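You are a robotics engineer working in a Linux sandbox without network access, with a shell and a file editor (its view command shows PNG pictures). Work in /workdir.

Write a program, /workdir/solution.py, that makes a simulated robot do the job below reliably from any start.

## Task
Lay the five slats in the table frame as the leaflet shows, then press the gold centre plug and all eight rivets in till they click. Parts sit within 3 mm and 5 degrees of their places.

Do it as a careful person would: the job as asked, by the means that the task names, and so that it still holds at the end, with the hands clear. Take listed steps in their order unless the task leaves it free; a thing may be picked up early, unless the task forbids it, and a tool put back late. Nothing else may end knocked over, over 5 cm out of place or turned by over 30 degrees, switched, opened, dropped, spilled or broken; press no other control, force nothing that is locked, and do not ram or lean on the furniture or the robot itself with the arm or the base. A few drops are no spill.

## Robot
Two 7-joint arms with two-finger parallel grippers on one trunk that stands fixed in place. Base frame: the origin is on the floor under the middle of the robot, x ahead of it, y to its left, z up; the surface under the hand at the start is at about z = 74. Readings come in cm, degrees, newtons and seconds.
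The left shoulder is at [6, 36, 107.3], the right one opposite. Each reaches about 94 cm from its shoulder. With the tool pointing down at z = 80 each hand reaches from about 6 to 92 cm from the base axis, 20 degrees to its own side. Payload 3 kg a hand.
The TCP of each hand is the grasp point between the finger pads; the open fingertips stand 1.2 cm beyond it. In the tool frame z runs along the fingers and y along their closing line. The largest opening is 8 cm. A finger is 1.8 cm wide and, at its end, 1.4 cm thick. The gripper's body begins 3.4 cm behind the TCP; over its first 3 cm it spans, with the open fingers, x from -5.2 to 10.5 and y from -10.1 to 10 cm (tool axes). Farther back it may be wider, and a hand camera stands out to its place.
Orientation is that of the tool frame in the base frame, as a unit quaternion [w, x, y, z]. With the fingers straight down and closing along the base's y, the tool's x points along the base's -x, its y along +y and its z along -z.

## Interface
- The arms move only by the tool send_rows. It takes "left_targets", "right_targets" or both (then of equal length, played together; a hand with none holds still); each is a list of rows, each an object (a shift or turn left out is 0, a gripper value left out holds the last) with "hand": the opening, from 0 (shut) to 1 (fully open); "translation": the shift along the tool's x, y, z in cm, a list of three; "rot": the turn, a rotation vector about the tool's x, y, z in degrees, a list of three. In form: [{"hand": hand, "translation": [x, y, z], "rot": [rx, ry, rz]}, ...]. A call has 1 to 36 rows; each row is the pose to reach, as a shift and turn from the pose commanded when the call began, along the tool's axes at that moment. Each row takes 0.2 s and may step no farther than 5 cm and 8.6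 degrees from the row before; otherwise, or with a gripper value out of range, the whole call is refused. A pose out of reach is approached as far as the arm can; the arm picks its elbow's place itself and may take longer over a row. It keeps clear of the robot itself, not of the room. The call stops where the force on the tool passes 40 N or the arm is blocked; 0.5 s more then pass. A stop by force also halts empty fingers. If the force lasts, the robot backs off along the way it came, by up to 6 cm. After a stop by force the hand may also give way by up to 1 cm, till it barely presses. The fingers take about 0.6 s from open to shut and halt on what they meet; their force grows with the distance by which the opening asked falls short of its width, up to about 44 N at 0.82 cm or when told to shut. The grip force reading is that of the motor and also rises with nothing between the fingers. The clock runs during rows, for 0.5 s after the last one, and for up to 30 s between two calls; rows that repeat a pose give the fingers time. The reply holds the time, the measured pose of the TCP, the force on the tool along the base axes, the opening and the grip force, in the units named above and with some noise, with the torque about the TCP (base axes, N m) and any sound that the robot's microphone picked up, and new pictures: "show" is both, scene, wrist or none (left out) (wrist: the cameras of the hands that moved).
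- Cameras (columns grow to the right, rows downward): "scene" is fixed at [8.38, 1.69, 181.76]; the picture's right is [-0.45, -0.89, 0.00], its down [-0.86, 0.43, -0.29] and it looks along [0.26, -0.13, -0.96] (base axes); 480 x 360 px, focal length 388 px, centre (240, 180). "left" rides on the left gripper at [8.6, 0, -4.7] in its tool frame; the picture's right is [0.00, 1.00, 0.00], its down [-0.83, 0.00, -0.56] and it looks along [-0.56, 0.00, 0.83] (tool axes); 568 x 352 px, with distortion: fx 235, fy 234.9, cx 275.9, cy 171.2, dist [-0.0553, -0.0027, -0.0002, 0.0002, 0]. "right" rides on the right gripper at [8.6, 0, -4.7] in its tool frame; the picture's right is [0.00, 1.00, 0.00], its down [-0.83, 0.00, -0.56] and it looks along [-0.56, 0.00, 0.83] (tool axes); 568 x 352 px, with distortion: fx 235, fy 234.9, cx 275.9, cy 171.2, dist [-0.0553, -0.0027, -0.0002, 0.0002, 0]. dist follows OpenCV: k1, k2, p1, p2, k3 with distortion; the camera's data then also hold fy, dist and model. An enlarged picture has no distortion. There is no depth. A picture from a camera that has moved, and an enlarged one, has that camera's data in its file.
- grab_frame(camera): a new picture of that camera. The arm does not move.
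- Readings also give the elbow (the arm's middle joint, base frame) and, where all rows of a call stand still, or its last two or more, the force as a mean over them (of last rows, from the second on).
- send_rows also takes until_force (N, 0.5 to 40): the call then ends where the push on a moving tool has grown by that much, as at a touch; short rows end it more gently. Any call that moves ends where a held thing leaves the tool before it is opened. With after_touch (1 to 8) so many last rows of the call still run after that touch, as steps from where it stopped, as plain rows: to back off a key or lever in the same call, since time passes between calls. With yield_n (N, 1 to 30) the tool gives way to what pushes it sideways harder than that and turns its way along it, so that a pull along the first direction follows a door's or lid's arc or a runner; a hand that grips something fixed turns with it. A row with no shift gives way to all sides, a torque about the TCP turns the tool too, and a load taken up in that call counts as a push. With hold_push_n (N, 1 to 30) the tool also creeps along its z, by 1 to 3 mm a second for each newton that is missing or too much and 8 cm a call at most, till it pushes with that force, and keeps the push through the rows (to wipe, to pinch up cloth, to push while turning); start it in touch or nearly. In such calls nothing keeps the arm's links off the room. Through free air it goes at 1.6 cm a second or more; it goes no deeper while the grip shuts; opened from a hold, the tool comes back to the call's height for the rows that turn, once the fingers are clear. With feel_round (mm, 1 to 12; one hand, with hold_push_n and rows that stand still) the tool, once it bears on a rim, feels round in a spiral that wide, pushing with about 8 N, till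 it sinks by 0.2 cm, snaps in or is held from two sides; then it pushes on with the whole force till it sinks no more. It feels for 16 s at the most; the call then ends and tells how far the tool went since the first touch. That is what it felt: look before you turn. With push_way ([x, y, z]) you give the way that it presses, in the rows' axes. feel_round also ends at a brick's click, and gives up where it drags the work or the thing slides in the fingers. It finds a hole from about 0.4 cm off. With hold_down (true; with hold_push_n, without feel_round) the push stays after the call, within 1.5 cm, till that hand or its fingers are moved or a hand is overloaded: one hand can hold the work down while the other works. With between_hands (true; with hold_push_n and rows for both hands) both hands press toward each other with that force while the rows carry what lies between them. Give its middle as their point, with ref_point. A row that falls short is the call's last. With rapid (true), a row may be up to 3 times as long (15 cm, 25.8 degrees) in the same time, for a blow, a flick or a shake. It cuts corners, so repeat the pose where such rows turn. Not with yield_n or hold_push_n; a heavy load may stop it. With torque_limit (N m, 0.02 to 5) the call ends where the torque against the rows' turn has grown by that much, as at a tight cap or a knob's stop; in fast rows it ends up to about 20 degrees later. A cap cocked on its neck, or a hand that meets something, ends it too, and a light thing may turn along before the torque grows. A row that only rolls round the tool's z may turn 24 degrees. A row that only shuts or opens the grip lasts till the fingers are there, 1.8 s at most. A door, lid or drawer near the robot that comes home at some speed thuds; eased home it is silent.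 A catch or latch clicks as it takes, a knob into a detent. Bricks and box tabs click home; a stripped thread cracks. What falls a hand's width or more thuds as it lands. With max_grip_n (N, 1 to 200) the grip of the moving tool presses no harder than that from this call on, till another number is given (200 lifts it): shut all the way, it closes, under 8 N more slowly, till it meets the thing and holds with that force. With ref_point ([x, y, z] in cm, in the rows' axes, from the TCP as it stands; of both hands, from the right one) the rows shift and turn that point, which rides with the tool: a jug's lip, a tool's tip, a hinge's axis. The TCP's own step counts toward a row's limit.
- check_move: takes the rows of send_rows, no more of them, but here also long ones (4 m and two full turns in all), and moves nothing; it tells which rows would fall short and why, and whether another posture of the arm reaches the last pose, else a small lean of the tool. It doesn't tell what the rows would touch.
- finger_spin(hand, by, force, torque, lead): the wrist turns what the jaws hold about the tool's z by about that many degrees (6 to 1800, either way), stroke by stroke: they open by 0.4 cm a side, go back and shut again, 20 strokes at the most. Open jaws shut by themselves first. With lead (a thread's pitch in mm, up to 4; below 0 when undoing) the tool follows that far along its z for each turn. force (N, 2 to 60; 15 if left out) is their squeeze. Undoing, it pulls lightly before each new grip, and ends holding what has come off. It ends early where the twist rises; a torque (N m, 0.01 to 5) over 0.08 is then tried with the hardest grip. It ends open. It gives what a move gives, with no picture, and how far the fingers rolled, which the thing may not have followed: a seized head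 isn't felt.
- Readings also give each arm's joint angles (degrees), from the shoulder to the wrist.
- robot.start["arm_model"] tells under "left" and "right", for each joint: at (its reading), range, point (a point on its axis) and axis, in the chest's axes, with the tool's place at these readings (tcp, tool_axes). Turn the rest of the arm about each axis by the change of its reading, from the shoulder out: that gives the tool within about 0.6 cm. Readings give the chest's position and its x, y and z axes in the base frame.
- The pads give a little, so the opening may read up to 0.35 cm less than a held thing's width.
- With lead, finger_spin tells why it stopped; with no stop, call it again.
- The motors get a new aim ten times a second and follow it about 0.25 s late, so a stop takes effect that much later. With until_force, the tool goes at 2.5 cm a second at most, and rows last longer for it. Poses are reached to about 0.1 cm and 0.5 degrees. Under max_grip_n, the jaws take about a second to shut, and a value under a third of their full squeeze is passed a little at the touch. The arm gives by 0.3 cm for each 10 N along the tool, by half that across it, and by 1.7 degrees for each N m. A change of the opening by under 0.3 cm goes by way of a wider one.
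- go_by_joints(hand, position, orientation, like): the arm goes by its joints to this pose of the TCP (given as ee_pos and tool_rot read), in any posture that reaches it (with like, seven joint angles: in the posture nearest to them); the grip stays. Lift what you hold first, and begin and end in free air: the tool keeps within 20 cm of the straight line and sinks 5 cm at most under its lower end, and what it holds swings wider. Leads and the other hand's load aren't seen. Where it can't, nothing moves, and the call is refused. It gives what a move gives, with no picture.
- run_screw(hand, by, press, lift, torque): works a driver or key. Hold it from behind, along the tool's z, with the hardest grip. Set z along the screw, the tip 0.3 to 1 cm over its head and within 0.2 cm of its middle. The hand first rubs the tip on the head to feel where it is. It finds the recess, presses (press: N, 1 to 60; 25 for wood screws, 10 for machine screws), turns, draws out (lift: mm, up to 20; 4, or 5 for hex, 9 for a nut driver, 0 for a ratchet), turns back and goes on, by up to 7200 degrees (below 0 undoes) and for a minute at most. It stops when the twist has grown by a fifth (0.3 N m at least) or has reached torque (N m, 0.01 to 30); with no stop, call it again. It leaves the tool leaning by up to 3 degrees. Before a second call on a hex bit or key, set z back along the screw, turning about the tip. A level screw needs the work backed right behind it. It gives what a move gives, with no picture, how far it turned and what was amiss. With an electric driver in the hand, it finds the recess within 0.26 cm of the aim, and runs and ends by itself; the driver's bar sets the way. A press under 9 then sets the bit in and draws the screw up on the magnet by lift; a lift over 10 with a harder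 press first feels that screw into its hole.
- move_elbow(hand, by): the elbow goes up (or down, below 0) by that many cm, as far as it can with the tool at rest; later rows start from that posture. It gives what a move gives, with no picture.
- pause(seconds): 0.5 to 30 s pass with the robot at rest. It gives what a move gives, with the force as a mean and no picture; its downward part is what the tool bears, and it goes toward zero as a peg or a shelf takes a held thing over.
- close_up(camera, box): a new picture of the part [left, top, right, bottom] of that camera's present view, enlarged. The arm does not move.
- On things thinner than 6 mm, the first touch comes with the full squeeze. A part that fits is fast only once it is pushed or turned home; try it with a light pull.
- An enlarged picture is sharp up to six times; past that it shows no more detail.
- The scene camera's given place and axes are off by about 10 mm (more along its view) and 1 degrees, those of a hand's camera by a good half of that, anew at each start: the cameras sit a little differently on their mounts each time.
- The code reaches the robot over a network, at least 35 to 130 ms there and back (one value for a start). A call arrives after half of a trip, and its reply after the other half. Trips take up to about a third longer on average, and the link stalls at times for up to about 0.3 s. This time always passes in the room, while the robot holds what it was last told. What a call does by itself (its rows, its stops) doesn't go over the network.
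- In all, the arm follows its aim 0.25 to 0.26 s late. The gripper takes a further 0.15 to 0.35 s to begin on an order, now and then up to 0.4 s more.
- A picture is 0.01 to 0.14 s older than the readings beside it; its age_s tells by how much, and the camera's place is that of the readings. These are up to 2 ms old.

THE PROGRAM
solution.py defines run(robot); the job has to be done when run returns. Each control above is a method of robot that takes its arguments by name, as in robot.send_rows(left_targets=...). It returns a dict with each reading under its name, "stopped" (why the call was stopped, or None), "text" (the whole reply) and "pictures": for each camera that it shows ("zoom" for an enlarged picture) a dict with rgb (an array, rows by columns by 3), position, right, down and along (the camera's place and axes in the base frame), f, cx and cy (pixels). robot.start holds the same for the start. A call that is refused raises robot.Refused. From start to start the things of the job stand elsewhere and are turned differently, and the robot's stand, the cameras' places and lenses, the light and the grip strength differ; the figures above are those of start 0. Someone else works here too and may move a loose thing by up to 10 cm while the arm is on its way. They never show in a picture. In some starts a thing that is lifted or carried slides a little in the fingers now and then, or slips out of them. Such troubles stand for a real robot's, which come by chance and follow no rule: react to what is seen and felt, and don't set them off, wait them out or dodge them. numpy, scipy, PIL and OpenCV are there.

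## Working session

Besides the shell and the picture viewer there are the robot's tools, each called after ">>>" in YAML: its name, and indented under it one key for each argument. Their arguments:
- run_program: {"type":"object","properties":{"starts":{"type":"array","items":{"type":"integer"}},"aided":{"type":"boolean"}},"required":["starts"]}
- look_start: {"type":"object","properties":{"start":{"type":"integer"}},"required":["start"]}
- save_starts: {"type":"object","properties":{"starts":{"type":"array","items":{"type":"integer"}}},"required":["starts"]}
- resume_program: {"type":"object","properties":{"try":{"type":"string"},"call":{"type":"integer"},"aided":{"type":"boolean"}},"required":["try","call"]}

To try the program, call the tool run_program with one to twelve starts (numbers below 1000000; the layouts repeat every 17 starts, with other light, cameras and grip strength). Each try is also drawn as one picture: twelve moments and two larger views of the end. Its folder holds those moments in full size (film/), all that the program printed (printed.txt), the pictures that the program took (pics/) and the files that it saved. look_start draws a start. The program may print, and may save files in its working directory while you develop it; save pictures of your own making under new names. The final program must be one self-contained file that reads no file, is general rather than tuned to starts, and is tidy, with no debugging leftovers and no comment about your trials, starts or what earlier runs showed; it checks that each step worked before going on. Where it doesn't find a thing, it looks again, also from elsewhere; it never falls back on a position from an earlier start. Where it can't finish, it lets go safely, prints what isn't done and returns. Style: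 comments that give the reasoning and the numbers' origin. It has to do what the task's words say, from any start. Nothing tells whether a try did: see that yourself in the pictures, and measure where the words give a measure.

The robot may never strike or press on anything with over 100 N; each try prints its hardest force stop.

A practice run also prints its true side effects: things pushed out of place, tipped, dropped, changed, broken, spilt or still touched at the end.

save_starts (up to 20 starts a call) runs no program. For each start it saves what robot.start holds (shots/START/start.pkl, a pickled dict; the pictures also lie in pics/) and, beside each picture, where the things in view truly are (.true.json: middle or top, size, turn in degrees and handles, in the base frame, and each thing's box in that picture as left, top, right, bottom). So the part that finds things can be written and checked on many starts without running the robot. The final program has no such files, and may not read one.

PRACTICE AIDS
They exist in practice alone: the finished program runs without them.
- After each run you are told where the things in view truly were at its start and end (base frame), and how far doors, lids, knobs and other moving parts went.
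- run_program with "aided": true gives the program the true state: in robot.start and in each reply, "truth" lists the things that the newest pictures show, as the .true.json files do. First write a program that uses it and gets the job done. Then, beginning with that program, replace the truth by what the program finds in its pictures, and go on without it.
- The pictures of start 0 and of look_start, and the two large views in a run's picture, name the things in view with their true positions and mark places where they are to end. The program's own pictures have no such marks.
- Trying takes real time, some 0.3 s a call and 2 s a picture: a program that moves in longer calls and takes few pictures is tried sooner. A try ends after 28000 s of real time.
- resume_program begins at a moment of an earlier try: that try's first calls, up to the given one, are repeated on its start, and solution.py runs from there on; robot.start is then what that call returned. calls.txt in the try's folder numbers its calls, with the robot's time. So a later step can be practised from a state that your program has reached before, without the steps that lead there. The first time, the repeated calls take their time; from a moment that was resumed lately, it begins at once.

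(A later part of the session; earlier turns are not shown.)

```bash
cd /workdir && cat src/d_find.py src/e_plan.py
```

```text
# ---------------------------------------------------------------- finding things

def ramp(values, low, high):
    return np.clip((values - low) / (high - low), 0, 1).astype(np.float32)


def disc(radius):
    size = 2 * int(radius) + 1
    return cv2.getStructuringElement(cv2.MORPH_ELLIPSE, (size, size))


def woodness(view):
    """Red less blue, over the brightness: teak has 0.5 to 1, all else under 0.3."""
    rgb = view.blurred(0.7)
    return ramp((rgb[..., 0] - rgb[..., 2]) / (rgb.mean(2) + 5), 0.25, 0.5)


def goldness(view):
    """The lack of blue against green: about 0.8 on the plug, 0.5 on teak."""
    rgb = view.blurred(0.7)
    return ramp((rgb[..., 1] - rgb[..., 2]) / (rgb[..., 1] + 10), 0.45, 0.65)


def blackness(view, scale):
    """Small colourless patches that are darker, or less green, than what is round them.

    A head's top can shine as bright as the board, but it is never green, while
    a shadow on the board always is.
    """
    rgb = view.blurred(0.7)
    light = rgb.mean(2) + 1
    green = cv2.GaussianBlur((rgb[..., 1] - rgb[..., 0]) / (light + 10), (0, 0), 0.7)
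    window = np.ones((2 * int(1.5 * scale) + 1,) * 2)
    darker = 1 - light / cv2.morphologyEx(light, cv2.MORPH_CLOSE, window)
    greyer = cv2.morphologyEx(np.maximum(green, 0), cv2.MORPH_CLOSE, window) - np.maximum(green, 0)
    return (np.maximum(ramp(darker, 0.15, 0.5), ramp(greyer, 0.04, 0.1) * ramp(darker, 0, 0.05))
            * (1 - ramp(green, 0.05, 0.13)) * (1 - woodness(view)))


def seen_at(views, images, points):
    """Each view's image at the points, and whether the view sees them."""
    return (np.array([sample(image, view.project(points)) for view, image in zip(views, images)]),
            np.array([view.shows(points) for view in views]))


def mean_seen(values, seen, least=1):
    count = seen.sum(0)
    return ((values * seen).sum(0) / np.maximum(count, 1) * (count >= least)).astype(np.float32)


def stencil(polygons, yaw, half, cell):
    """Convex outlines, turned by yaw and filled in on a square grid round the origin."""
    middle = int(half / cell)
    image = np.zeros((2 * middle + 1,) * 2, np.float32)
    for polygon in polygons:
        corners = (polygon @ turn(yaw * UP).T)[:, 1::-1] / cell + middle
        cv2.fillConvexPoly(image, cv2.convexHull(np.round(16 * corners).astype(np.int32)), 1, shift=4)
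    return image


def best_match(image, grid, templates):
    """The score and pose of the best of the (yaw, template) pairs on a ground grid."""
    best = (-np.inf, None)
    for yaw, template in templates:
        scores = cv2.filter2D(image, -1, template, borderType=cv2.BORDER_CONSTANT)
        at = np.unravel_index(scores.argmax(), scores.shape)
        if scores[at] > best[0]:
            best = (scores[at], Pose(grid[at], turn(yaw * UP)))
    return best


def contrast_template(inside, rim):
    """Scores the mean inside a stencil less the mean of a rim of so many cells round it."""
    outside = cv2.dilate(inside, disc(rim)) - inside
    return inside / inside.sum() - outside / outside.sum()


def find_frame(view, grid, cell, yaws, laid=()):
    """Ring, rails and laid slats, brown on the green board; None if they aren't there."""
    redness = np.log((view.rgb[..., 0] + 5) / (view.rgb[..., 1] + 5))
    values, seen = seen_at([view], [redness], grid)
    green = np.percentile(values[seen], 5)
    image = ramp(values[0] - green, 0.05, 0.25)
    templates = []
    ring = stencil([RING.corners], 0, 17, cell) - stencil([RING.corners * 0.94], 0, 17, cell)
    for yaw in yaws:
        rails = stencil([rail.corners for rail in RAILS] + list(laid), yaw, 17, cell)
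        templates.append((yaw, contrast_template(np.maximum(ring, rails), 1.6 / cell)))
    score, pose = best_match(image, grid, templates)
    return pose if score > 0.3 else None  # the frame scores about 0.6


def balance_white(arm, view, frame):
    """Takes out the camera's colour cast by the board's green round the frame."""
    pixels = view.project(frame.to_base(ground_grid((-16, -16), (16, 16), BOARD_Z, 0.5)))
    colours = sample(view.rgb, pixels)[view.sees(pixels)] + 1
    green = colours[:, 1] / colours[:, 0]
    board = np.median(colours[green > np.percentile(green, 80)], axis=0)
    arm.white_balance = (arm.white_balance * BOARD_COLOUR * board[1] / board).astype(np.float32)


def find_leaflet(views, board):
    """The white card behind the board: paler inside its front's border than the table outside."""
    def border(inset):
        side = np.linspace(inset / 28, 0.6, 10)[:, None] * [9.65, 0, 26.5] + [-9.65, 0, 0]
        foot = side[0] + np.linspace(-20, 20, 12)[:, None] * EY
        return np.r_[foot, side + (21 - inset) * EY, side - (21 - inset) * EY]

    # Closing wipes out the print on the card.
    colours = [np.log(cv2.morphologyEx(view.blurred(0.7), cv2.MORPH_CLOSE, disc(3)) + 1)
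               for view in views]
    places = ground_grid((22, -20), (46, 20), TABLE_Z, 0.8).reshape(-1, 1, 3)
    best = (-np.inf, None)
    for yaw in range(-30, 31, 3):
        (inside, seen), (outside, seen_too) = (
            seen_at(views, colours, board.to_base(places + border(inset) @ turn(yaw * UP).T))
            for inset in (0.8, -0.8))
        grey = np.abs(outside[..., 0] - outside[..., 1]) < 0.06
        paler = np.clip(inside.min(-1) - outside.max(-1), -0.2, 0.2) * grey
        scores = mean_seen(paler, seen & seen_too).mean(1)
        if scores.max() > best[0]:
            best = (scores.max(), board * Pose(places[scores.argmax(), 0], turn(yaw * UP)))
    fit = Fit(views, best[1], [Shape(PALE, LEAFLET[:4], spacing=1.0)], [1, 1, 0, 0, 0, 3], 1.5)
    # By the light, the card scores 0.04 to 0.09 and shows half of its outline.
    return fit.pose if best[0] > 0.02 and fit.share() > 0.3 else None


SLAT_LEEWAY = [2, 2, 1.5, 3, 4, 8]


def fit_slat(views, kind, pose, reach, leeway=SLAT_LEEWAY):
    """The slat's pose, and a score from 0 to 1 in which sides, ends and holes count alike."""
    if reach > 0.5:  # from far off the small holes would catch on to the wrong edges
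        pose = Fit(views, pose, kind.shapes[:1], leeway, reach).pose
    fit = Fit(views, pose, kind.shapes, leeway, 0.4)
    piece = np.where(fit.shape > 0, 2, np.abs(fit.points[:, 1]) < 1.99)
    return fit.pose, np.mean([fit.share(piece == number) for number in np.unique(piece)] or [0])


def find_slats(views, grid, cell):
    """The slats that lie in the area of a ground grid, best match first."""
    wood = mean_seen(*seen_at(views, [woodness(view) for view in views], grid))
    templates = {kind: [(yaw, contrast_template(stencil([kind.top], yaw, 16, cell), 1 / cell))
                        for yaw in range(0, 360 if kind.seat else 180, 4)] for kind in SLATS}
    found = []
    for _ in range(8):
        score, rough = max((best_match(wood, grid, templates[kind]) for kind in SLATS),
                           key=lambda match: match[0])
        if score < 0.3:
            break
        # The stencils differ little, so the edges and holes decide which slat it is.
        fits = [(kind, *fit_slat(views, kind, rough.nudged([0, 0, 0, 0, 0, flip]), 1.5))
                for kind in SLATS for flip in ((0, 180) if kind.seat else (0,))]
        kind, pose, quality = max(fits, key=lambda fit: fit[2])
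        if quality > 0.5:
            found.append(Part(kind, pose, quality))
        else:
            pose = rough
        place = np.abs(pose.to_local(grid))
        wood[(place[..., 0] < kind.top[:, 0].max() + 0.5) & (place[..., 1] < 2.3)] = 0
    return found


def directions(count):
    """Directions spread evenly over the sphere."""
    z = np.linspace(0.999, -0.999, count)
    a = np.arange(count) * np.pi * (3 - math.sqrt(5))
    return np.c_[np.sqrt(1 - z**2) * np.cos(a), np.sqrt(1 - z**2) * np.sin(a), z]


def stem_direction(views, black, kind, head):
    """The pin's axis whose stem, where it shows beside the head, covers most black."""
    axes = directions(450)
    stems = head + axes[:, None] * np.linspace(-0.6, kind.tip, 8)[:, None]
    gain = np.zeros(len(axes))
    for view, image in zip(views, black):
        pixels = view.project(stems)
        out = np.linalg.norm(pixels - view.project(head), axis=2) / view.scale(head)
        shown = np.diff(np.maximum(out, kind.width / 2), axis=1) * view.shows(stems[:, 1:])
        gain += ((sample(image, pixels[:, 1:]) - 0.6) * shown).sum(1)
    return axes[gain.argmax()]


def fit_head(views, black, kind, head):
    """The pin with its head about here, in the attitude that explains most edges."""
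    standing = Fit(views, Pose(head), kind.shapes, (1, 1, 1, 0, 0, 0), 0.5)
    leaning = [Fit(views, Pose(head, turn(swing(UP, axis))), kind.shapes, (1, 1, 1, 25, 25, 0), 0.5)
               for axis in (UP, stem_direction(views, black, kind, head))]
    # A pin that stands free is exactly upright, so that fit has a head start.
    fit = max([standing] + leaning, key=lambda fit: (fit.hits - 0.5 + 0.08 * (fit is standing)).sum())
    return Part(kind, fit.pose, fit.share())


def find_pins(views, kind, grid, cell, heights, most=20):
    """Pins of one kind over a ground grid: blobs that all views put in one place."""
    black = [blackness(view, float(np.median(view.scale(grid)))) for view in views]
    heads = [goldness(view) for view in views] if kind is PLUG else black
    blob = contrast_template(stencil([circle(0.4 * kind.width, 0)], 0, 3, cell), 0.9 / cell)
    scores = []
    for height in heights:
        values, seen = seen_at(views, heads, grid + height * UP)
        values = np.array([cv2.filter2D(layer, -1, blob) for layer in values])
        seen = np.array([cv2.erode(layer.astype(np.uint8), disc(0.7 / cell)) for layer in seen])
        # The square root lets a view that shows nothing there weigh heavily.
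        scores.append(mean_seen(np.sqrt(np.maximum(values, 0)), seen, least=2) ** 2)
    scores, found = np.array(scores), []
    for _ in range(most):
        level, row, column = np.unravel_index(scores.argmax(), scores.shape)
        if scores[level, row, column] < 0.25:
            break
        head = grid[row, column] + heights[level] * UP
        scores[:, np.linalg.norm((grid - head)[..., :2], axis=2) < kind.width / 2 + 0.5] = 0
        if mean_seen(*seen_at(views, heads, head[None]))[0] < 0.3:
            continue  # made up of the rays to pins that are found already
        pin = fit_head(views, black, kind, head)
        if pin.quality > kind.least_quality:
            found.append(pin)
            for view, image in zip(views, heads):
                for solid in kind.solids:
                    hull = cv2.convexHull(view.project(pin.pose.to_base(solid * 1.2)).astype(np.int32))
                    cv2.fillConvexPoly(image, hull, 0)
    return found


# ---------------------------------------------------------------- room for the hand

# In the tool frame: the gripper's body, the box on its back, the camera, the wrist.
HAND_BODY = np.concatenate([surface([-2.3, -10.1, -6.4], [2.3, 10.1, -3.4], 1.0),
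                            surface([-2.3, -10.1, -11.0], [2.3, 10.1, -7.4], 2.5),
                            surface([-5.2, -5.0, -8.5], [-2.3, 5.0, -4.7], 1.0),
                            surface([2.3, -2.5, -9.0], [9.7, 2.5, -5.0], 1.0),
                            surface([9.7, -2.5, -10.0], [11.3, 2.5, -6.4], 1.0),
                            surface([-4.4, -4.4, -15.0], [4.4, 4.4, -11.0], 2.2),
                            surface([-7.0, -7.0, -28.0], [7.0, 7.0, -15.0], 3.5)])


@functools.lru_cache(maxsize=None)
def hand_points(shut, opened):
    """The hand, with the room its fingers sweep between two openings."""
    finger = []
    for z in np.r_[np.arange(FINGER_TIP, -2.0, -0.39), -2.7, -3.4]:
        # Measured in the hand camera: a finger swells over the 3.1 cm behind its tip.
        half, thickness = (np.interp(z, [-1.9, FINGER_TIP], ends) for ends in ([1.05, 0.9], [2.5, 1.4]))
        finger.append(surface([-half, shut / 2, z], [half, opened / 2 + thickness, z], 0.55))
    finger = np.concatenate(finger)
    return np.concatenate([finger, finger * [1, -1, 1], HAND_BODY])


class Bench:
    """What is known of the things on the bench."""

    def __init__(self, frame):
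        self.board = frame  # the frame starts out in the board's middle
        self.frame = frame
        self.leaflet = None
        self.loose = []  # parts, in the base frame
        self.fitted = {}  # by their place; their poses are in the frame's axes

    def fitted_parts(self, kinds=KINDS):
        return [Part(part.kind, self.frame * part.pose)
                for part in self.fitted.values() if part.kind in kinds]

    def free_places(self, kind):
        return [place for place in PLACES if place.kind is kind and place not in self.fitted]

    def nearest_seat(self, slat):
        """The free seat nearest a slat, the slat's pose in it, and the most it is off along each axis."""
        options = []
        for place, spin in itertools.product(self.free_places(slat.kind), slat.kind.spins):
            seat = self.frame * place.pose.nudged([0, 0, 0, 0, 0, spin])
            off = seat.to_local(slat.pose.to_base(slat.kind.marks)) - slat.kind.marks
            options.append((place, seat, np.abs(off).max(0)))
        return min(options, key=lambda option: option[2].max())

    def available(self, kind):
        """The loose parts of a kind, less the dark spots that only pass for one from afar."""
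        return [part for part in self.loose if part.kind is kind and part.misses < 2]

    def unaccounted(self, kinds):
        """Whether one of these is neither fitted nor known to lie anywhere."""
        return any(len(self.free_places(kind)) > len(self.available(kind)) for kind in kinds)

    def things(self, without=None, kinds=KINDS):
        """What stands on the bench, and the wall beside it, as obstacles."""
        pieces = [self.board.to_base(corners) for corners in HOLDERS]
        pieces.append(self.frame.to_base(FRAME_BULK))
        for part in self.loose + self.fitted_parts():
            if part is not without and part.kind in kinds:
                pieces += part.pieces
        # Till the leaflet is found, the whole bench behind the board is out of bounds.
        leaflet = self.leaflet.to_base(LEAFLET) if self.leaflet else self.board.to_base(LEAFLET_AREA)
        return [*map(Solid, pieces), Solid(leaflet, 1.0), Solid(self.board.to_base(WALL), 1.5)]

    def screens(self):
        """What can hide a pin."""
        return self.things(kinds=SLATS) + [Solid(self.board.to_base(BOARD), -0.1)]

    def solids(self, without=None):
        """All that the hand has to keep off."""
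        return self.things(without) + [Solid(self.board.to_base(level)) for level in (TABLE, BOARD)]


class Grip:
    """A way to hold a part: the part's pose in the tool frame, and what speaks against it."""

    def __init__(self, held, opening, cost):
        self.held, self.opening, self.cost = held, opening, cost

    def tool(self, part_pose):
        return part_pose * self.held.inverse()


def lean_of(tool):
    return angle_between(tool.R[:, 2], -UP)


def fingertip_drop(axes):
    """How far the fingertips' lowest edge lies below the TCP."""
    return FINGER_TIP * abs(axes[2, 2]) + 0.9 * abs(axes[2, 0])


def slat_grips(slat):
    """Across the slat, near its middle, and clear of what it lies on."""
    kind = slat.kind
    straight = min(kind.top[8, 0] - 1.0, 8.0)  # the fingers have to bear on both long sides
    for flip, pitch, depth, room in itertools.product(
            (0, 180), (0, 12, -12, 24, -24), (1.0, 0.6), (1.6, 1.0, 0.6)):
        axes = tool_axes(flip, pitch)
        for shift in np.linspace(-straight, straight, 17):
            yield Grip(Pose([shift, 0, fingertip_drop(axes) - depth], axes).inverse(), kind.width + room,
                       abs(shift) / 3 + abs(pitch) / 8 + 5 * (1.0 - depth) + 0.5 * (1.6 - room))


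def pin_grips(pin):
    """By the head; best in the pads' lengthwise groove, the fingertips level with its underside."""
    level = heading(np.cross(pin.pose.R[2], UP)) - 90  # the spin that has both pads at one height
    spins = np.arange(0, 360, 15) if pin.upright else level + np.array([0, 180, 12, 192, -12, 168])
    pitches = (0, 8, -8, 16, -16, 24, -24, 32, -32) if pin.upright else np.arange(-55, 56, 5)
    for spin, pitch in itertools.product(spins, pitches):
        axes = tool_axes(spin, pitch)
        tool = pin.pose * Pose(R=axes)
        if lean_of(tool) > 50:
            continue
        # Pitched by over 20 degrees one way, the head hides the stem from the camera.
        cost = abs(pitch) / 8 + 2 * (pitch > 20) + (lean_of(tool) / 30) ** 2 + 5 * abs(tool.R[2, 1])
        # The farther out at the fingertips, the more easily a head rolls or slips off them.
        for side, (depth, risk), room in itertools.product(
                (0, 0.35, -0.35), ((0.85, 0), (0.65, 0.6), (1.0, 1), (1.15, 5)), (1.4, 0.7)):
            yield Grip(Pose([side, 0, depth], axes.T), pin.kind.width + room,
                       cost + 3 * abs(side) + risk + 0.5 * (1.4 - room))


def stem_grips(pin):
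    """By the stem of a pin that stands on its head; the hand leans, to have room to lay it down."""
    for yaw, tilt in itertools.product(range(0, 360, 15), (30, -30, 40, -40)):
        axes = tool_axes(yaw, tilt)
        tool = Pose(pin.pose.to_base([0, 0, -1.2]), axes).backed(FINGER_TIP)
        yield Grip(tool.inverse() * pin.pose, pin.kind.width + 0.8, abs(tilt) / 12)


def rough_grips(pin):
    """Round the whole of a pin, low down and from any side: enough to take it somewhere else."""
    corners = pin.pose.to_base(pin.kind.corners) - pin.pose.p
    for yaw, tilt, side in itertools.product(range(0, 360, 10), (0, 12, -12, 24, -24), (0, 0.5, -0.5)):
        axes = tool_axes(yaw, tilt)
        closing, extent = axes[:, 1], corners @ axes[:, 1]
        tips = ((extent.max() + extent.min()) / 2 * closing + side * np.cross(closing, UP)
                + (corners[:, 2].min() + 0.15) * UP)
        tool = Pose(pin.pose.p + tips + fingertip_drop(axes) * UP - FINGER_TIP * axes[:, 2] * [1, 1, 0], axes)
        askew = abs(math.sin(2 * math.radians(angle_between(closing, pin.pose.R[:, 2]))))
        yield Grip(tool.inverse() * pin.pose, math.ceil(2 * np.ptp(extent)) / 2 + 0.8,
                   abs(tilt) / 12 + 2 * abs(side) + 3 * askew + abs(closing @ pin.pose.R[:, 2]))


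def pushes(part):
    """Level pushes square on a part's outline: where, which way, how far, and the pose after it."""
    corners = part.pose.to_base(part.kind.corners)
    corners[:, 2] = corners[:, 2].min() + 0.45
    rim = corners[ConvexHull(corners[:, :2]).vertices]
    rim = np.r_[rim, rim[:1]]
    way = np.r_[0, np.cumsum(np.linalg.norm(np.diff(rim, axis=0), axis=1))]
    spread = corners.var(0).sum() / 2  # about the mean square of the weight's distance from the middle
    for at in np.linspace(0, way[-1], 24, endpoint=False):
        edge = np.searchsorted(way, at, "right") - 1
        along = unit(rim[edge + 1] - rim[edge])
        point, inward = rim[edge] + (at - way[edge]) * along, np.cross(UP, along)
        lever = np.cross(point - part.pose.p, inward)[2]
        for distance in (3, 5):
            # Sliding friction shares the push between a slide and a turn by its lever.
            slide = distance / (1 + lever**2 / spread)
            turned = turn(math.degrees(slide * lever / spread) * UP)
            yield point, inward, distance, Pose(part.pose.p + slide * inward, turned @ part.pose.R)


def nudges(slat, seat):
    """Such pushes, the longest first, for a slat that has caught on a spacer or on the ring."""
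    end = slat.kind.top[slat.kind.top[:, 0].argmax()]
    spots = [(np.array([x, 2 * side, 0]), -side * EY) for x in (4, -4) for side in (1, -1)]
    spots += [(end * [side, 1, 1], -side * EX) for side in (1, -1)]
    found = []
    for (spot, way), depth in itertools.product(spots, (0.7, 0.4)):
        point, inward = slat.pose.to_base(spot), unit(slat.pose.R @ way * [1, 1, 0])
        distance = (seat.to_base(spot) - point) @ inward
        if distance > 0.1:
            found.append((point - depth * UP, inward, distance + 0.1, seat))
    return sorted(found, key=lambda push: -push[2])


def crowding(room):
    """The cost of a clearance; the arm keeps to its aim within about 0.1 cm."""
    return math.inf if room < 0.1 else 0.4 / room - 0.4


def awkwardness(arm, tool):
    """A slight cost for a hand that is far from its easiest yaw and upright."""
    yaw, _ = arm.yaw_and_lean(tool)
    return (wrap(yaw) / 120) ** 2 + (lean_of(tool) / 40) ** 2


def cheapest(options, first_cost, further_cost):
    """The option with the least sum of both costs, and that sum; the second is slow to get."""
    best, least = None, math.inf
    for cost, option in sorted(((first_cost(o), o) for o in options), key=lambda pair: pair[0]):
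        if cost >= least:
            break
        cost += further_cost(option)
        if cost < least:
            best, least = option, cost
    return best, least


def approach_room(arm, tool, points, solids):
    """The hand's clearance on its way down to this pose; none if it is out of reach."""
    if lean_of(tool) > 56 or not (arm.reaches(tool) and arm.reaches(tool.raised(9))):
        return 0.0
    room = clearance(tool.to_base(points), solids)
    if room >= 0.1:
        room = min([room] + [clearance(tool.raised(h).to_base(points), solids) for h in (1, 4, 8)])
    return room
```

```bash
cd /workdir && cat src/f_scout.py src/z_dev.py fi.py
```

```text
# ---------------------------------------------------------------- getting about

CARRY_Z = 8.0  # over the rails; a held pin's tip then clears the set pins by 2 cm


def no_lower_than(pose, z):
    return pose.raised(max(0.0, z - pose.p[2]))


def sight(direction, slope):
    """A line of sight toward a direction, so many degrees off straight down."""
    return turn(direction * UP) @ turn(-slope * EY) @ -UP


class Pilot:
    """Moves one arm at a time round the things on the bench; the other stays parked."""

    def __init__(self, controls):
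        self.robot = Robot(controls)
        self.bench = None
        self.active = None

    def swept(self, arm, opening):
        """The points of the hand and of what it holds, in the tool frame."""
        points = hand_points(0, math.ceil(max(arm.gap - 0.1, opening or 0)))
        return np.r_[points, arm.held.pose.to_base(arm.held.kind.skin)] if arm.held else points

    def route(self, arm, goal, opening):
        """Up, across and down; across by way of the frame's side where that is roomier."""
        hub = self.bench.board.to_base([0, 12 * arm.sign, 0])
        routes = []
        for height in (CARRY_Z, 14, 24):
            z = self.bench.board.p[2] + height
            first, last = no_lower_than(arm.aim, z), no_lower_than(goal, z)
            routes.append((height / 8, [first, last]))
            way = arm.line(first, last)
            middle = way[(len(way) - 1) // 2]
            for pull in (0.3, 0.6, 1.0):
                via = middle.shifted(pull * (hub - middle.p) * [1, 1, 0])
                routes.append((height / 8 + pull, [first, via, last]))
                routes.append((height / 8 + pull + 0.5,
                               [first, Pose(via.p, first.R), Pose(via.p, last.R), last]))
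        points, solids = self.swept(arm, opening), self.bench.solids()

        def hazard(route):
            poses = [pose for leg in zip(route[1], route[1][1:]) for pose in arm.line(*leg)]
            room = min(clearance(pose.to_base(points), solids) for pose in poses)
            # A hand that starts too near something may leave, if it gets no nearer.
            room += max(0.0, 0.3 - clearance(route[1][0].to_base(points), solids))
            return 5 * crowding(room) + 2 * sum(not arm.reaches(pose) for pose in poses)

        best, _ = cheapest(routes, lambda route: route[0], hazard)
        if best is None:
            raise Trouble("no free way for the hand")
        return best[1] + [goal]

    def travel(self, arm, goal, opening=None):
        if self.active not in (None, arm):
            self.park()
        self.active = arm
        first, *stations = self.route(arm, goal, opening)
        if first.p[2] > arm.aim.p[2] + 0.1:
            must(arm.move(first, rest=0))  # fingers and elbow move only once the hand is clear
        # Each 20 degrees round the shoulder swing the elbow out by some 1.5 cm.
        start = heading(first.p - arm.shoulder)
        for _, stretch in itertools.groupby(arm.way(stations) + [goal] * 2,
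                                            lambda pose: int((heading(pose.p - arm.shoulder) - start) / 20)):
            arm.straighten()
            must(arm.play(list(stretch), opening))

    def park(self):
        """Takes the active arm aside, over the end of the board."""
        if self.active:
            y = self.bench.board.p[1] + 44 * self.active.sign
            self.travel(self.active, Pose([52, y, self.bench.board.p[2] + 27], DOWN))
            self.active = None

    def arms_for(self, point):
        """The arm on a point's side, and the other too if it can pass the parked one."""
        y = point[1] - self.bench.board.p[1]
        return sorted((arm for arm in self.robot.arms if y * arm.sign > -18),
                      key=lambda arm: np.linalg.norm(point - arm.shoulder))

    def viewpoint(self, arm, target, wish, distance, earlier):
        """The pose that sees a target most nearly along a wished line, but not along earlier ones."""
        across = turn(heading(target - arm.shoulder) * UP) @ EY
        options = [(arm.aimed_at(target, turn(lean * across) @ tool_axes(yaw, tilt), distance * far), far)
                   for yaw, tilt, lean, far in itertools.product(
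                       range(-105, 106, 15), (0, 10, -10, 20, -20), (0, 15, -15), (1, 1.3))]
        points, solids = self.swept(arm, FULL_OPENING), self.bench.solids()

        def mismatch(option):
            line = option[0].R @ arm.mount.R[:, 2]
            return (angle_between(line, wish) / 10 + awkwardness(arm, option[0]) + 5 * (option[1] - 1)
                    + sum(max(0, 28 - angle_between(line, other)) / 3 for other in earlier))

        def hindrance(option):
            if approach_room(arm, option[0], points, solids) < 1:
                return math.inf
            ray = target - np.arange(2.5, distance, 0.5)[:, None] * (option[0].R @ arm.mount.R[:, 2])
            return 3 * (clearance(ray, solids) < 0.4)

        best, _ = cheapest(options, mismatch, hindrance)
        return best and best[0]

    def look(self, arm, area, shots):
        """Pictures of an area; each shot is a target, a line of sight and a distance."""
        views = []
        for target, wish, distance in shots:
            earlier = [unit(target - view.camera.p) for view in views]
            pose = self.viewpoint(arm, target, wish, distance, earlier)
            if pose:
                self.travel(arm, pose, None if arm.held else FULL_OPENING)
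                views.append(arm.picture(area))
        if len(views) < min(2, len(shots)):
            raise Trouble("no place to look from")
        return views


# ---------------------------------------------------------------- keeping track of things

class Scout(Pilot):
    """Finds the things of the job and keeps the bench's record true."""

    def __init__(self, controls):
        super().__init__(controls)
        self.troubles = 0  # with the present step
        self.frame_lost = False
        self.unsure_at = None  # round this point the record is in doubt

    def find_bench(self):
        """Finds the frame from high above."""
        left, right = self.robot.arms
        must(right.move(Pose([52, -42, 108], DOWN)))
        floor = ground_grid((25, -35), (90, 35), 78.5, 0.4)  # the bench, at the rails' height
        for x, y, tilt in ((50, 12, 15), (56, 0, 10), (46, 0, 25), (56, 22, 0)):
            must(left.move(Pose([x, y, 112], tool_axes(0, tilt)), rest=2))
            frame = find_frame(left.picture(floor.reshape(-1, 3)), floor, 0.4, range(-90, 90, 3))
            if frame:
                self.bench, self.active = Bench(frame), left
                return
        raise Trouble("the table frame is nowhere to be seen")

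    def calibrate_camera(self, arm):
        bench = self.bench
        for twist in (0, 15, -15):
            middle = bench.frame.p
            views = self.look(arm, bench.frame.to_base(box([-6.5, -12.5, 0], [6.5, 12.5, 0])), [
                (middle, sight(direction + twist, slope), distance) for direction, slope, distance
                in ((55, 29, 22), (0, 54, 21), (-55, 29, 22), (0, 14, 24))])
            balance_white(arm, views[-1], bench.frame)
            views += self.look(arm, bench.frame.to_base(FRAME_BULK), [
                (middle, sight(-30 * arm.sign, 20), 38)])
            frame = calibrate(arm, views, bench.frame)
            if Fit(views, frame, RAIL_HOLES, np.zeros(6), 0.15).share() > 0.6:
                bench.frame = frame
                if not bench.loose:
                    bench.board = frame
                return
            self.find_frame_again(arm)
        raise Trouble(f"the {arm.side} camera could not be calibrated on the frame")

    def scan_side(self, arm, twist=0):
        self.scan(arm, self.bench.board.to_base([4, 32 * arm.sign, BOARD_Z]), [26, 30], twist)

    def scan(self, arm, middle, half, twist=0):
        """Looks over an area from five places and lists its loose parts afresh."""
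        bench, size = self.bench, half[0]
        views = self.look(arm, around(middle, [*half, 3]), [
            (middle + size * np.array([x, y, 0]), sight(direction + twist, slope), 1.45 * size)
            for x, y, direction, slope in ((-0.3, -0.25, 0, 14), (0, 0, -40, 32), (0.3, 0.1, 0, 20),
                                           (0, 0, 40, 32), (-0.3, 0.4, 0, 14))])
        if size > 20:  # from so high the pictures take in the leaflet too
            bench.leaflet = find_leaflet(views, bench.board) or bench.leaflet
        if bench.leaflet:
            views = [view.without([bench.leaflet.to_base(LEAFLET)]) for view in views]
        low, high, rails = middle[:2] - half, middle[:2] + half, bench.frame.p[2]
        before = [part for part in bench.loose if (np.abs(part.pose.p - middle)[:2] < half).all()]
        bench.loose = [part for part in bench.loose if part not in before]
        for z in (BOARD_Z + 1.1, 2.0):  # lying on the bench, or on top of the frame
            if bench.unaccounted(SLATS):
                wooden = [bench.board.to_base(holder) for holder in HOLDERS] + pieces_of(
                    part for part in bench.loose + bench.fitted_parts() if part.kind in SLATS)
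                self.add(find_slats([view.without(wooden) for view in views],
                                    ground_grid(low - 12, high + 12, rails + z, 0.4), 0.4), before)
        heights = np.arange(0.7, 9.0 if bench.fitted else 4.3, 0.5)
        views = [view.behind(bench.screens()) for view in views]
        grid = ground_grid(low, high, rails + TABLE_Z, 0.2)
        for kind in PINS:
            if bench.free_places(kind):
                self.add(find_pins(views, kind, grid, 0.2, heights), before)

    def add(self, parts, before):
        """Lists found parts, but none inside another thing: a dark hole can pass for a rivet."""
        for part in sorted(parts, key=lambda part: -part.quality):
            core = part.pose.to_base([[0, 0, -0.5 if part.kind in SLATS else 0]])
            if self.bench.free_places(part.kind) and clearance(core, self.bench.things()) > 0.15:
                for old in before:
                    if old.kind is part.kind and np.linalg.norm(old.pose.p - part.pose.p) < 1:
                        part.failures, part.misses = old.failures, old.misses
                self.bench.loose.append(part)

    def scan_round(self, point):
        """For a part that was moved or has slipped: it is within 10 cm or so."""
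        middle = np.r_[point[:2], self.bench.board.p[2] + BOARD_Z]
        self.scan(self.arms_for(middle)[0], middle, [17, 17], 15 * (self.troubles % 3 - 1))

    def search(self, kind):
        """Scans the whole bench, from new places each time, till a part of this kind turns up."""
        bench = self.bench
        for twist, side in itertools.product((20, -20, 40, -40), (*self.robot.arms, None)):
            if side:
                self.scan_side(side, twist)
            else:
                self.scan(self.robot.arms[twist > 0], bench.board.to_base([0, 0, BOARD_Z]), [20, 20], twist)
            if bench.available(kind):
                return
        raise Lost(f"no {kind.name} is to be found")

    def look_closely(self, arm, kind, pose):
        """Two close pictures of a part; after a trouble, from the other side."""
        slat, side = kind in SLATS, arm.sign * (-1) ** self.troubles
        area = pose.to_base(box([-15, -4, -2], [15, 4, 1])) if slat else around(pose.p, [4, 4, 2])
        return self.look(arm, area, [(pose.p, sight(direction, 30), 26 if slat else 17)
                                     for direction in (50 * side, 0)])

    def measure(self, views, kind, pose):
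        """The part near a pose; None if it isn't there."""
        if kind in SLATS:
            pose, quality = fit_slat(views, kind, pose, 1.0)
            return Part(kind, pose, quality) if quality > 0.6 else None
        grid = ground_grid(pose.p - 2.5, pose.p + 2.5, pose.p[2], 0.15)
        views = [view.behind(self.bench.screens()) for view in views]
        found = find_pins(views, kind, grid, 0.15, np.arange(-1.2, 1.3, 0.3), most=3)
        found = [pin for pin in found if np.linalg.norm(pin.pose.p - pose.p) < 1.2]
        return max(found, key=lambda pin: pin.quality, default=None)

    def fit_frame(self, views, leeway, reach):
        """Fits of the frame's pose: to its own edges, and to the slats that lie in it."""
        bench, frame = self.bench, self.bench.frame
        laid = [part for part in bench.fitted.values() if part.kind in SLATS]
        views = [view.without(pieces_of(bench.loose + bench.fitted_parts(PINS))) for view in views]
        cover = [frame.to_base(corners) for corners in SPACERS + pieces_of(laid)]
        fits = [Fit([view.without(cover) for view in views], frame,
                    RAILS + [RING] + RAIL_HOLES, leeway, reach)]
        if laid:
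            faces = [Shape(WOOD, slat.pose.to_base(slat.kind.top), spacing=0.5) for slat in laid]
            fits.append(Fit(views, frame, faces, leeway, reach))
        return fits

    def track_frame(self, views):
        """Follows the frame, which lies loose, and notes whether it has got out of reach."""
        fits = self.fit_frame(views, [0.3, 0.3, 0, 0, 0, 0.3], 0.4)
        if len(fits[0].hits) >= 70:
            self.frame_lost = fits[0].share() < 0.45
            if not self.frame_lost:
                self.bench.frame = fits[0].pose
        else:  # mere glimpses of rail; the slats have play in their seats, so they only bear it out
            self.frame_lost = not any(
                fit.share() >= 0.45 and np.linalg.norm(fit.pose.p - self.bench.frame.p) < 0.2 for fit in fits)

    def find_frame_again(self, arm):
        bench, last = self.bench, self.bench.frame
        laid = pieces_of(part for part in bench.fitted.values() if part.kind in SLATS)
        grid, yaw = ground_grid(last.p - 30, last.p + 30, last.p[2], 0.4), round(heading(last.R[:, 0]))
        for direction in (0, 40, -40):
            views = self.look(arm, around(last.p, [26, 26, 0]), [
                (last.p, sight(direction + turned, slope), 38) for turned, slope in ((0, 10), (40, 30))])
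            bench.frame = find_frame(views[0], grid, 0.4, range(yaw - 60, yaw + 61, 3), laid) or last
            bench.frame = self.fit_frame(views, [1.5, 1.5, 0, 0, 0, 4], 1.5)[-1].pose
            views = self.look(arm, bench.frame.to_base(FRAME_BULK), [
                (bench.frame.p, sight(direction + turned, 25), 26) for turned in (40, -40)])
            bench.frame = self.fit_frame(views, [0.5, 0.5, 0, 0, 0, 2], 0.6)[0].pose
            self.track_frame(views)
            if not self.frame_lost:
                return
            bench.frame = last
        raise Trouble("the table frame is not to be found")


# ======== development logging (not part of the solution)
import sys, pickle, time, traceback
_out = sys.stdout
sys.stdout = open('log.txt', 'w', buffering=1)
np.set_printoptions(precision=2, suppress=True, linewidth=220)
_views, _depth, _state = [], [0], {}
def _fmt(x):
    if isinstance(x, Pose): return 'P%s y%.1f l%.1f' % (x.p, heading(x.R[:, 0]), min(angle_between(x.R[:, 2], UP), angle_between(x.R[:, 2], -UP)))
    if isinstance(x, Part): return '<%s %s q%.2f f%d>' % (x.kind.name, _fmt(x.pose), x.quality, x.failures)
    if isinstance(x, Place): return 'Place%s' % x.pose.p
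    if isinstance(x, Arm): return x.side
    if isinstance(x, View): return 'v%d' % x.number
    if isinstance(x, Grip): return 'Grip(%s open %.1f c%.1f)' % (_fmt(x.held), x.opening, x.cost)
    if isinstance(x, (SlatKind, PinKind)): return x.name
    if isinstance(x, np.ndarray): return str(x) if x.size < 7 else 'arr'
    if isinstance(x, (list, tuple)): return '[' + ', '.join(map(_fmt, x)) + ']' if len(x) < 16 else '[..]'
    if isinstance(x, float): return '%.2f' % x
    if callable(x) or isinstance(x, Solid): return '.'
    return str(x)[:60]
def _log(*a): print(' ' * _depth[0] + ' '.join(map(str, a)))
def _trace(cls, name, after=None):
    f = getattr(cls, name)
    def g(self, *a, **k):
        _log('>', name, *map(_fmt, a)); _depth[0] += 1; t = time.process_time()
        try: r = f(self, *a, **k)
        except Trouble as e: _log('!!', name, e); raise
        finally: _depth[0] -= 1
        if r is not None or after: _log('<', name, _fmt(r), after(self, *a) if after else '', 'cpu %.1f' % (time.process_time() - t))
        return r
    setattr(cls, name, g)
for _n in 'find_bench search locate take accept_slat accept_pin push measure find_frame_again choose_grip pick hover lay_slat set_pin find_hole press fit_next set_down recover inspect resting_pose is_home'.split():
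    if hasattr(Builder, _n): _trace(Builder, _n)
_trace(Builder, 'scan', lambda s, *a: _fmt(s.bench.leaflet) + ''.join('\n      ' + _fmt(p) for p in s.bench.loose))
_trace(Builder, 'calibrate_camera', lambda s, arm: _fmt(s.bench.frame) + ' wb %s' % arm.white_balance)
_trace(Builder, 'track_frame', lambda s, *a: _fmt(s.bench.frame))
_trace(Builder, 'measure_held', lambda s, arm, *a: _fmt(arm.held.pose) + ' axis %s' % (57.3 * arm.held.pose.R[:2, 2]))
_call = Robot.call
def _logged_call(self, name, **k):
    n = len(self.sounds); r = _call(self, name, **k)
    side = k.get('hand') or ('left' if 'left_targets' in k else 'right'); arm = getattr(self, side)
    _state['calls'] = _state.get('calls', 0) + 1
    _log('. t%.0f' % self.readings['t'], '' if name == 'send_rows' else name, 'HEARD %s' % self.sounds[n:] if self.sounds[n:] else '', side[0], len(k.get(side + '_targets', [])), arm.pose.p, 'y%.0f l%.0f' % (arm.yaw_and_lean(arm.pose)[0], lean_of(arm.pose)),
         'F', arm.reading('wrist_force').round(1), 'gap %.2f' % arm.gap, 'el', arm.reading('elbow').round(), 'q', arm.reading('joint angles').round().astype(int), 'uf%s' % k['until_force'] if 'until_force' in k else '', 'STOP ' + r if r else '')
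    return r
Robot.call = _logged_call
_view_init = View.__init__
def _logged_view(self, arm, picture):
    _view_init(self, arm, picture); self.number = len(_views)
    ok, png = cv2.imencode('.png', picture['rgb'])
    _views.append(dict(side=arm.side, p=arm.pose.p, R=arm.pose.R, gm=(arm.given_mount.p, arm.given_mount.R), m=(arm.mount.p, arm.mount.R), wb=arm.white_balance, gap=arm.gap,
                       pic={k: v for k, v in picture.items() if k != 'rgb'}))
    _log('# picture', self.number, 'f%.0f' % self.f)
View.__init__ = _logged_view
_fits = []
_fit_init = Fit.__init__
def _logged_fit(self, views, pose, shapes, leeway, reach):
    _fit_init(self, views, pose, shapes, leeway, reach)
    who = sys._getframe(1).f_code.co_name
    if who == 'measure_held': _state['n'] = _state.get('n', 0) + 1
    if who not in ('fit_head', '<listcomp>', 'fit_slat') or sys._getframe(2).f_code.co_name in ('pick', 'measure', 'inspect'):
        d = pose.inverse() * self.pose
        _log('~ fit', len(_fits), who, _fmt(views), 'n', len(self.points), 'share %.2f %.2f' % (self.share(), self.evenness()), 'd', d.p, turn_vector(d.R))
        _fits.append(dict(views=[v.number for v in views], pose=(self.pose.p, self.pose.R), points=self.points.astype(np.float32), hits=self.hits, counts=[len(e.points) for e in self.edges]))
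Fit.__init__ = _logged_fit
_run = run
def run(robot):
    try: _run(robot)
    except Exception: traceback.print_exc(file=sys.stdout); traceback.print_exc(file=_out)
    pickle.dump(dict(views=_views, fits=_fits), open('data.pkl', 'wb'))
    lines = open('log.txt').read().splitlines()
    for l in lines:
        if l.startswith(('trying', 'gave', 'not done', 'done')): print(l.replace('; the commanded pose is now the measured one', '')[:120], file=_out)
    print('pictures', len(_views), 'calls', _state.get('calls'), 'snaps', sum("'snap'" in l for l in lines), 'other sounds', [l.split('HEARD')[1].split(']')[0] for l in lines if 'HEARD' in l and "['snap']" not in l], file=_out)

# ---- practice only: drop parts on purpose on the way, to exercise the recovery
_hover = Builder.hover
def _dropping_hover(self, arm, height, area):
    if 'rng' not in _state: _state['rng'] = np.random.default_rng(int(abs(self.robot.controls.start['left_ee_pos'][0] * 1000))); _state['dropped'] = set()
    rng = _state['rng']; key = len(self.bench.fitted)
    if key not in _state['dropped'] and arm.holds(arm.held.kind):
        _state['dropped'].add(key)
        goal, _ = self.delivery(arm, arm.held, self.bench.solids())
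        if goal and rng.random() < (P_SLAT if arm.held.kind in SLATS else P_PIN):
            tool = Pose(self.bench.frame.to_base(goal[2].pose.p) + height * UP, goal[1].R) * arm.held.pose.inverse()
            first, *stations = self.route(arm, tool, None)
            arm.move(first, rest=0)
            way = arm.way(stations, step=2.0); k = max(1, int(len(way) * rng.uniform(*SPAN)))
            arm.straighten(); arm.play(way[:k]); at = self.bench.frame.to_local(arm.pose.p)
            print('trying: DROP', arm.held.kind.name, at.round(1))
            arm.play((way[k:] + way[-1:] * 3)[:3], arm.gap + 0.6); arm.fingers(0, rows=4)
    return _hover(self, arm, height, area)
Builder.hover = _dropping_hover
P_SLAT, P_PIN, SPAN = 0.4, 0.6, (0.0, 1.0)
```

```bash
cd /workdir && sed -n 1,290p src/g_job.py
```

```text
# ---------------------------------------------------------------- taking and leaving

class Handler(Scout):
    """Takes parts up in a grip that they can be fitted in, and puts them down again."""

    def best_release(self, arm, held, solids, goals):
        """Of the goals (cost, pose, ...), the best that the hand has room for, and its cost."""
        back = held.pose.inverse()
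        points = hand_points(held.kind.width, held.kind.width + 0.8)
        return cheapest(
            goals, lambda goal: goal[0] + awkwardness(arm, goal[1] * back),
            lambda goal: 0 if approach_room(arm, goal[1] * back, points, solids) > 0.12 else math.inf)

    def delivery(self, arm, held, solids):
        """Where to fit a held part: (cost, its pose when let go, the place), and the whole cost."""
        kind, places = held.kind, self.bench.free_places(held.kind)
        poses = [self.bench.frame * place.pose for place in places]
        if kind in SLATS:
            far = [np.linalg.norm(pose.p - arm.shoulder) / 5 for pose in poses]
            spins, heights = kind.spins, (2.0,)
        else:  # the holes that the other arm would find hardest come first
            other = self.robot.arms[arm is self.robot.left]
            far = [-np.linalg.norm(pose.p - other.shoulder) / 5 for pose in poses]
            spins, heights = range(0, 360, 15), (0.25, 0.45, 0.65, 0.85, 1.1)
        return self.best_release(arm, held, solids, [
            (cost - min(far) + 2 * height, pose.nudged([0, 0, height, 0, 0, spin]), place)
            for place, pose, cost in zip(places, poses, far) for spin in spins for height in heights])

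    def resting_pose(self, arm):
        """A free spot beside the frame for the held part, mostly lying as it did when it was taken."""
        kind, board, things = arm.held.kind, self.bench.board, self.bench.things()
        lies = [np.eye(3) if kind in SLATS else arm.taken.pose.R]
        if arm.taken.inverted:  # tipped this far about the fingers' closing line, it falls on its side
            lies = [arm.taken.pose.R @ turn(angle * arm.held.pose.R[1]) for angle in (75, -75)]
        goals = []
        for lie, x, y, yaw in itertools.product(lies, (0, 8, -8), (26, 29, 23, 32, 20), range(0, 360, 15)):
            height = BOARD_Z - (kind.corners @ lie[2]).min()
            pose = Pose(board.to_base([x, y * arm.sign, height]), turn(yaw * UP) @ lie)
            room = clearance(pose.to_base(kind.skin), things, 6)
            if room > 0.5:
                # The hand will lean over a lying pin's head; along x neither frame nor holder is in its way.
                leaning = Pose(pose.p, tool_axes(heading(pose.R[:, 2]), 40))
                crosswise = 0 if kind in SLATS else abs(pose.R[1, 2]) + (not arm.reaches(leaning))
                goals.append((abs(x) / 8 - room + 4 * crosswise, pose))
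        goal, _ = self.best_release(arm, arm.held, self.bench.solids(), [
            (cost, pose.raised(0.2)) for cost, pose in goals])
        return goal[1].raised(-0.2) if goal else arm.taken.pose

    def choose_grip(self, part, grips, to_fit):
        """The best arm and grip for a part, or None; to_fit counts the delivery in that grip too."""
        solids, known = self.bench.solids(without=part), {}

        def first_cost(option):
            arm, grip = option
            return grip.cost + awkwardness(arm, grip.tool(part.pose)) + 3 * arms.index(arm)

        def further_cost(option):
            arm, grip = option
            points = hand_points(part.kind.width - 0.2, grip.opening)
            cost = crowding(approach_room(arm, grip.tool(part.pose), points, solids))
            # A pin is round, so its spin in the fingers makes no difference later on.
            key = (arm, *grip.held.p, *grip.held.R[:, 2 if part.kind in PINS else 0].round(2))
            if to_fit and cost < math.inf and key not in known:
                known[key] = self.delivery(arm, Part(part.kind, grip.held), solids)[1]
            return cost + known.get(key, 0)

        arms = self.arms_for(part.pose.p)
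        return cheapest(itertools.product(arms, grips), first_cost, further_cost)[0]

    def locate(self, kind):
        """The part of this kind to be taken next, measured from close by, and the views of it."""
        bench = self.bench
        if not bench.available(kind):
            self.search(kind)

        def turn_in_line(part):
            # A slat on the frame is in the way of the others. A fallen pin needs a
            # leaning hand, so it comes while there is a choice of holes.
            blocks = kind in SLATS and np.linalg.norm(part.pose.p - bench.frame.p) < FRAME_RADIUS + 3
            return (not blocks, part.failures // 2, part.upright,
                    self.arms_for(part.pose.p)[0] is not self.active)

        part = min(bench.available(kind), key=turn_in_line)
        part.failures += 1
        part.misses += 1
        views = self.look_closely(self.arms_for(part.pose.p)[0], kind, part.pose)
        found = self.measure(views, kind, part.pose)
        if found is None:
            self.unsure_at = part.pose.p
            raise Trouble(f"the {kind.name} is not where it was")
        part.doubted &= np.linalg.norm(found.pose.p - part.pose.p) < 0.2  # it was a false alarm
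        part.pose, part.misses = found.pose, 0
        return part, views

    def take(self, part):
        """Takes a part up; one that lies badly is only moved to where it can be taken next time."""
        kind = part.kind
        grips = list(slat_grips(part) if kind in SLATS else pin_grips(part))
        choice = self.choose_grip(part, grips, to_fit=True)
        if choice:
            return self.pick(part, *choice)
        if kind in SLATS:
            _, seat, off = self.bench.nearest_seat(part)
            if off.max() < 2.5 and self.push(part, nudges(part, seat), 3):
                raise Trouble(f"the {kind.name} had to be nudged into its seat")
        else:
            grips = stem_grips(part) if part.inverted else rough_grips(part)
        choice = self.choose_grip(part, grips, to_fit=False)
        if choice:
            self.pick(part, *choice)
            self.set_down(choice[0])
        elif not self.push(part, self.ways_to_room(part), 5):
            raise Trouble(f"there is no room for the fingers round the {kind.name}")
        raise Trouble(f"the {kind.name} had to be moved for a better grip")

    def last_look(self, arm, part):
        """Someone may have moved the part while the hand was on its way."""
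        kind, skin = part.kind, part.pose.to_base(part.kind.skin)
        view = arm.picture(box(skin.min(0) - 1, skin.max(0) + 1) if kind in PINS else
                           np.concatenate([around(point, 1.0) for point in skin]))
        leeway = [0.3, 0.3, 0, 0, 0, 1]
        if kind in SLATS:
            pose, quality = fit_slat([view], kind, part.pose, 0.5, leeway)
        else:
            fit = Fit([view.behind(self.bench.screens())], part.pose, kind.shapes, leeway, 0.5)
            pose, quality = fit.pose, fit.share()
        # From so close a wall can hide most of a pin, so the second try trusts the earlier views.
        if (quality < 0.55 or np.linalg.norm(pose.p - part.pose.p) > 0.3) and not part.doubted:
            part.doubted = True
            raise Trouble(f"the {kind.name} is not where it was")

    def pick(self, part, arm, grip):
        kind, tool = part.kind, grip.tool(part.pose)
        self.travel(arm, tool.raised(4), grip.opening)
        self.last_look(arm, part)
        part.doubted = False
        arm.settle_at(tool.raised(1.6))
        stopped = arm.move(tool, step=0.2, until_force=4)
        if stopped and arm.pose.p[2] > tool.p[2] + 0.25:
            raise Trouble(f"the fingers met something beside the {kind.name}")
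        arm.fingers(0, rows=5)
        if arm.empty or (kind in SLATS and not arm.holds(kind)):
            arm.fingers(grip.opening)
            raise Trouble(f"the fingers did not close on the {kind.name}")
        self.bench.loose.remove(part)
        arm.held, arm.taken = Part(kind, arm.pose.inverse() * part.pose), part
        # Slowly at first, and along an upright pin's axis, since it may stand in a hole.
        way = part.pose.R[:, 2] if kind in PINS and part.upright else UP
        must(arm.move(arm.aim.shifted(2.6 * way), step=0.65, rest=0))

    def let_go(self, arm, room):
        """Opens the fingers by so much and lifts them clear."""
        arm.fingers(arm.gap + 0.1 + room, rows=4)
        arm.held = None
        arm.move(arm.aim.raised(2.5), step=0.6, rest=0)

    def set_down(self, arm):
        """Puts the held part down on the bench."""
        tool = self.resting_pose(arm) * arm.held.pose.inverse()
        self.travel(arm, tool.raised(2))
        arm.move(tool, step=0.15, until_force=3)
        arm.taken.pose = arm.pose * arm.held.pose
        self.let_go(arm, 0.8)
        self.bench.loose.append(arm.taken)

    def touching(self, points, tilts=(0,), pushed=None):
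        """The best arm, and its poses that have the shut fingertips on these points; or None.

        A pushed part is in the way only at the first point.
        """
        solids, options = [self.bench.solids(), self.bench.solids(without=pushed)], []
        for arm, yaw, tilt in itertools.product(self.arms_for(points[0]), range(0, 360, 15), tilts):
            axes = tool_axes(yaw, tilt)
            lift = fingertip_drop(axes) * UP - FINGER_TIP * axes[:, 2] * [1, 1, 0]
            options.append((arm, [Pose(point + lift, axes) for point in points]))

        def hindrance(option):
            cost = 0
            for number, pose in enumerate(option[1]):
                if cost < math.inf:
                    cost += crowding(approach_room(option[0], pose, hand_points(0, 0), solids[number > 0]))
            return cost

        return cheapest(options, lambda o: awkwardness(o[0], o[1][0]) + 5 * (o[0] is not self.active),
                        hindrance)[0]

    def ways_to_room(self, part):
        """The pushes on a part that the fingers can't get round, by the room that they gain."""
        things, skin = self.bench.things(without=part), part.kind.skin
        middle = skin[np.abs(skin[:, 0]) < 2]  # where it is to be gripped

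        def worth(push):
            _, _, distance, moved = push
            off_board = (np.abs(self.bench.board.to_local(moved.p))[:2] - [14, 40]).max()
            return (clearance(moved.to_base(middle), things, 4) - distance / 10 - max(0, off_board) / 2
                    + 2 * min(0, clearance(moved.to_base(skin), things)))

        return sorted(pushes(part), key=worth, reverse=True)

    def push(self, part, choices, force):
        """Makes the first push that the shut fingers have room for; a slat slides at under 1 N."""
        for point, inward, distance, moved in choices:
            # The shut fingertips are 0.9 to 1.4 cm from their middle to their sides.
            found = self.touching([point + along * inward for along in np.linspace(-1.7, distance - 1, 3)],
                                  (0, 20, -20), part)
            if found:
                arm, (start, _, _) = found
                fingertips = start.to_base(hand_points(0, 0))
                ahead = (fingertips[fingertips[:, 2] < point[2] + 0.6] - point) @ inward
                self.travel(arm, start.raised(4), 0)
                arm.settle_at(start.raised(2.5))
                must(arm.move(start, step=0.3, until_force=4))
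                part.pose = moved
                arm.move(start.shifted((distance - ahead.max()) * inward), step=0.2, until_force=force)
                arm.move(arm.aim.shifted(-0.5 * inward))
                return True
        return False

    def measure_held(self, arm, view):
        """The part may have slid or swung in the fingers; only the pads' faces fix it."""
        held, kind = arm.held, arm.held.kind
        # A stand-in with the tool's axes lets the leeway be given along those.
        local = Pose(R=held.pose.R)
        shapes = [Shape(s.mix, local.to_base(s.corners), s.solid, s.spacing) for s in kind.shapes]
        leeway, swung = ([0.2, 0.1, 0.3, 3, 4, 0], 12) if kind in PINS else ([0.7, 0.1, 0.3, 1, 3, 1], 3)

        def doubt(start):  # slides are common, swings are rare
            return np.linalg.norm(np.multiply(start, [0.04, 0.04, swung / 100]))

        # Short searches from many starts: a long one could catch an edge behind the part.
        best, most = None, -math.inf
        for x, z, pitch in sorted(itertools.product(range(-2, 3), range(3), range(-2, 3)), key=doubt):
            if most > 0.95 - doubt((x, z, pitch)):
                break
            start = (view.tool * Pose(held.pose.p)).nudged([0.35 * x, 0, 0.3 * z, 0, swung * pitch, 0])
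            fit = Fit([view], start, shapes, leeway, 0.2)
            if fit.evenness() - doubt((x, z, pitch)) > most:
                best, most = fit, fit.evenness() - doubt((x, z, pitch))
        if best.evenness() < 0.5:
            raise Trouble(f"the {kind.name} can't be made out in the fingers")
        held.pose = view.tool.inverse() * best.pose * local


# ---------------------------------------------------------------- the job

STEM = PinKind.underside - PinKind.tip  # a pin this far over its place has its tip on the slat
MOST_TROUBLES = 12  # with one step


def must_hold(arm):
    if not arm.holds(arm.held.kind):
        raise Trouble(f"the {arm.held.kind.name} is no longer square in the fingers")


class Builder(Handler):
    """Fits the parts one by one."""

    def hover(self, arm, height, area):
        """Brings the held part to this height over a free place and pictures both.

        Returns the place, the part's pose when let go, in the frame's axes, and
        the view with the held part hidden.
        """
        for _ in range(3):
            must_hold(arm)
            goal, _ = self.delivery(arm, arm.held, self.bench.solids())
            if goal is None:
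                raise Trouble(f"the {arm.held.kind.name} can't be fitted in this grip")
            _, release, place = goal
            target = self.bench.frame.to_base(place.pose.p)
            tool = Pose(target + height * UP, release.R) * arm.held.pose.inverse()
            if place.slat:
                hole = target + PinKind.underside * UP
                # A leaning hand can have its camera so low that the hole would show as a slit.
                tool = tool.raised(max(0.0, hole[2] + 7.5 - (tool * arm.mount).p[2]))
                tool = self.clear_of_hole(arm, tool, hole)
            self.travel(arm, tool)
            must_hold(arm)
            before = arm.held.pose
            view = arm.picture(np.r_[around(tool.to_base(before.p), area), around(target, area)])
            self.measure_held(arm, view)
            if np.linalg.norm(turn_vector(before.R.T @ arm.held.pose.R)) < 5:
                return (place, self.bench.frame.inverse() * release,
                        view.without(map(view.tool.to_base, arm.held.pieces)))
        raise Trouble(f"the {arm.held.kind.name} keeps swinging in the fingers")

    @staticmethod
    def clear_of_hole(arm, tool, hole):
```

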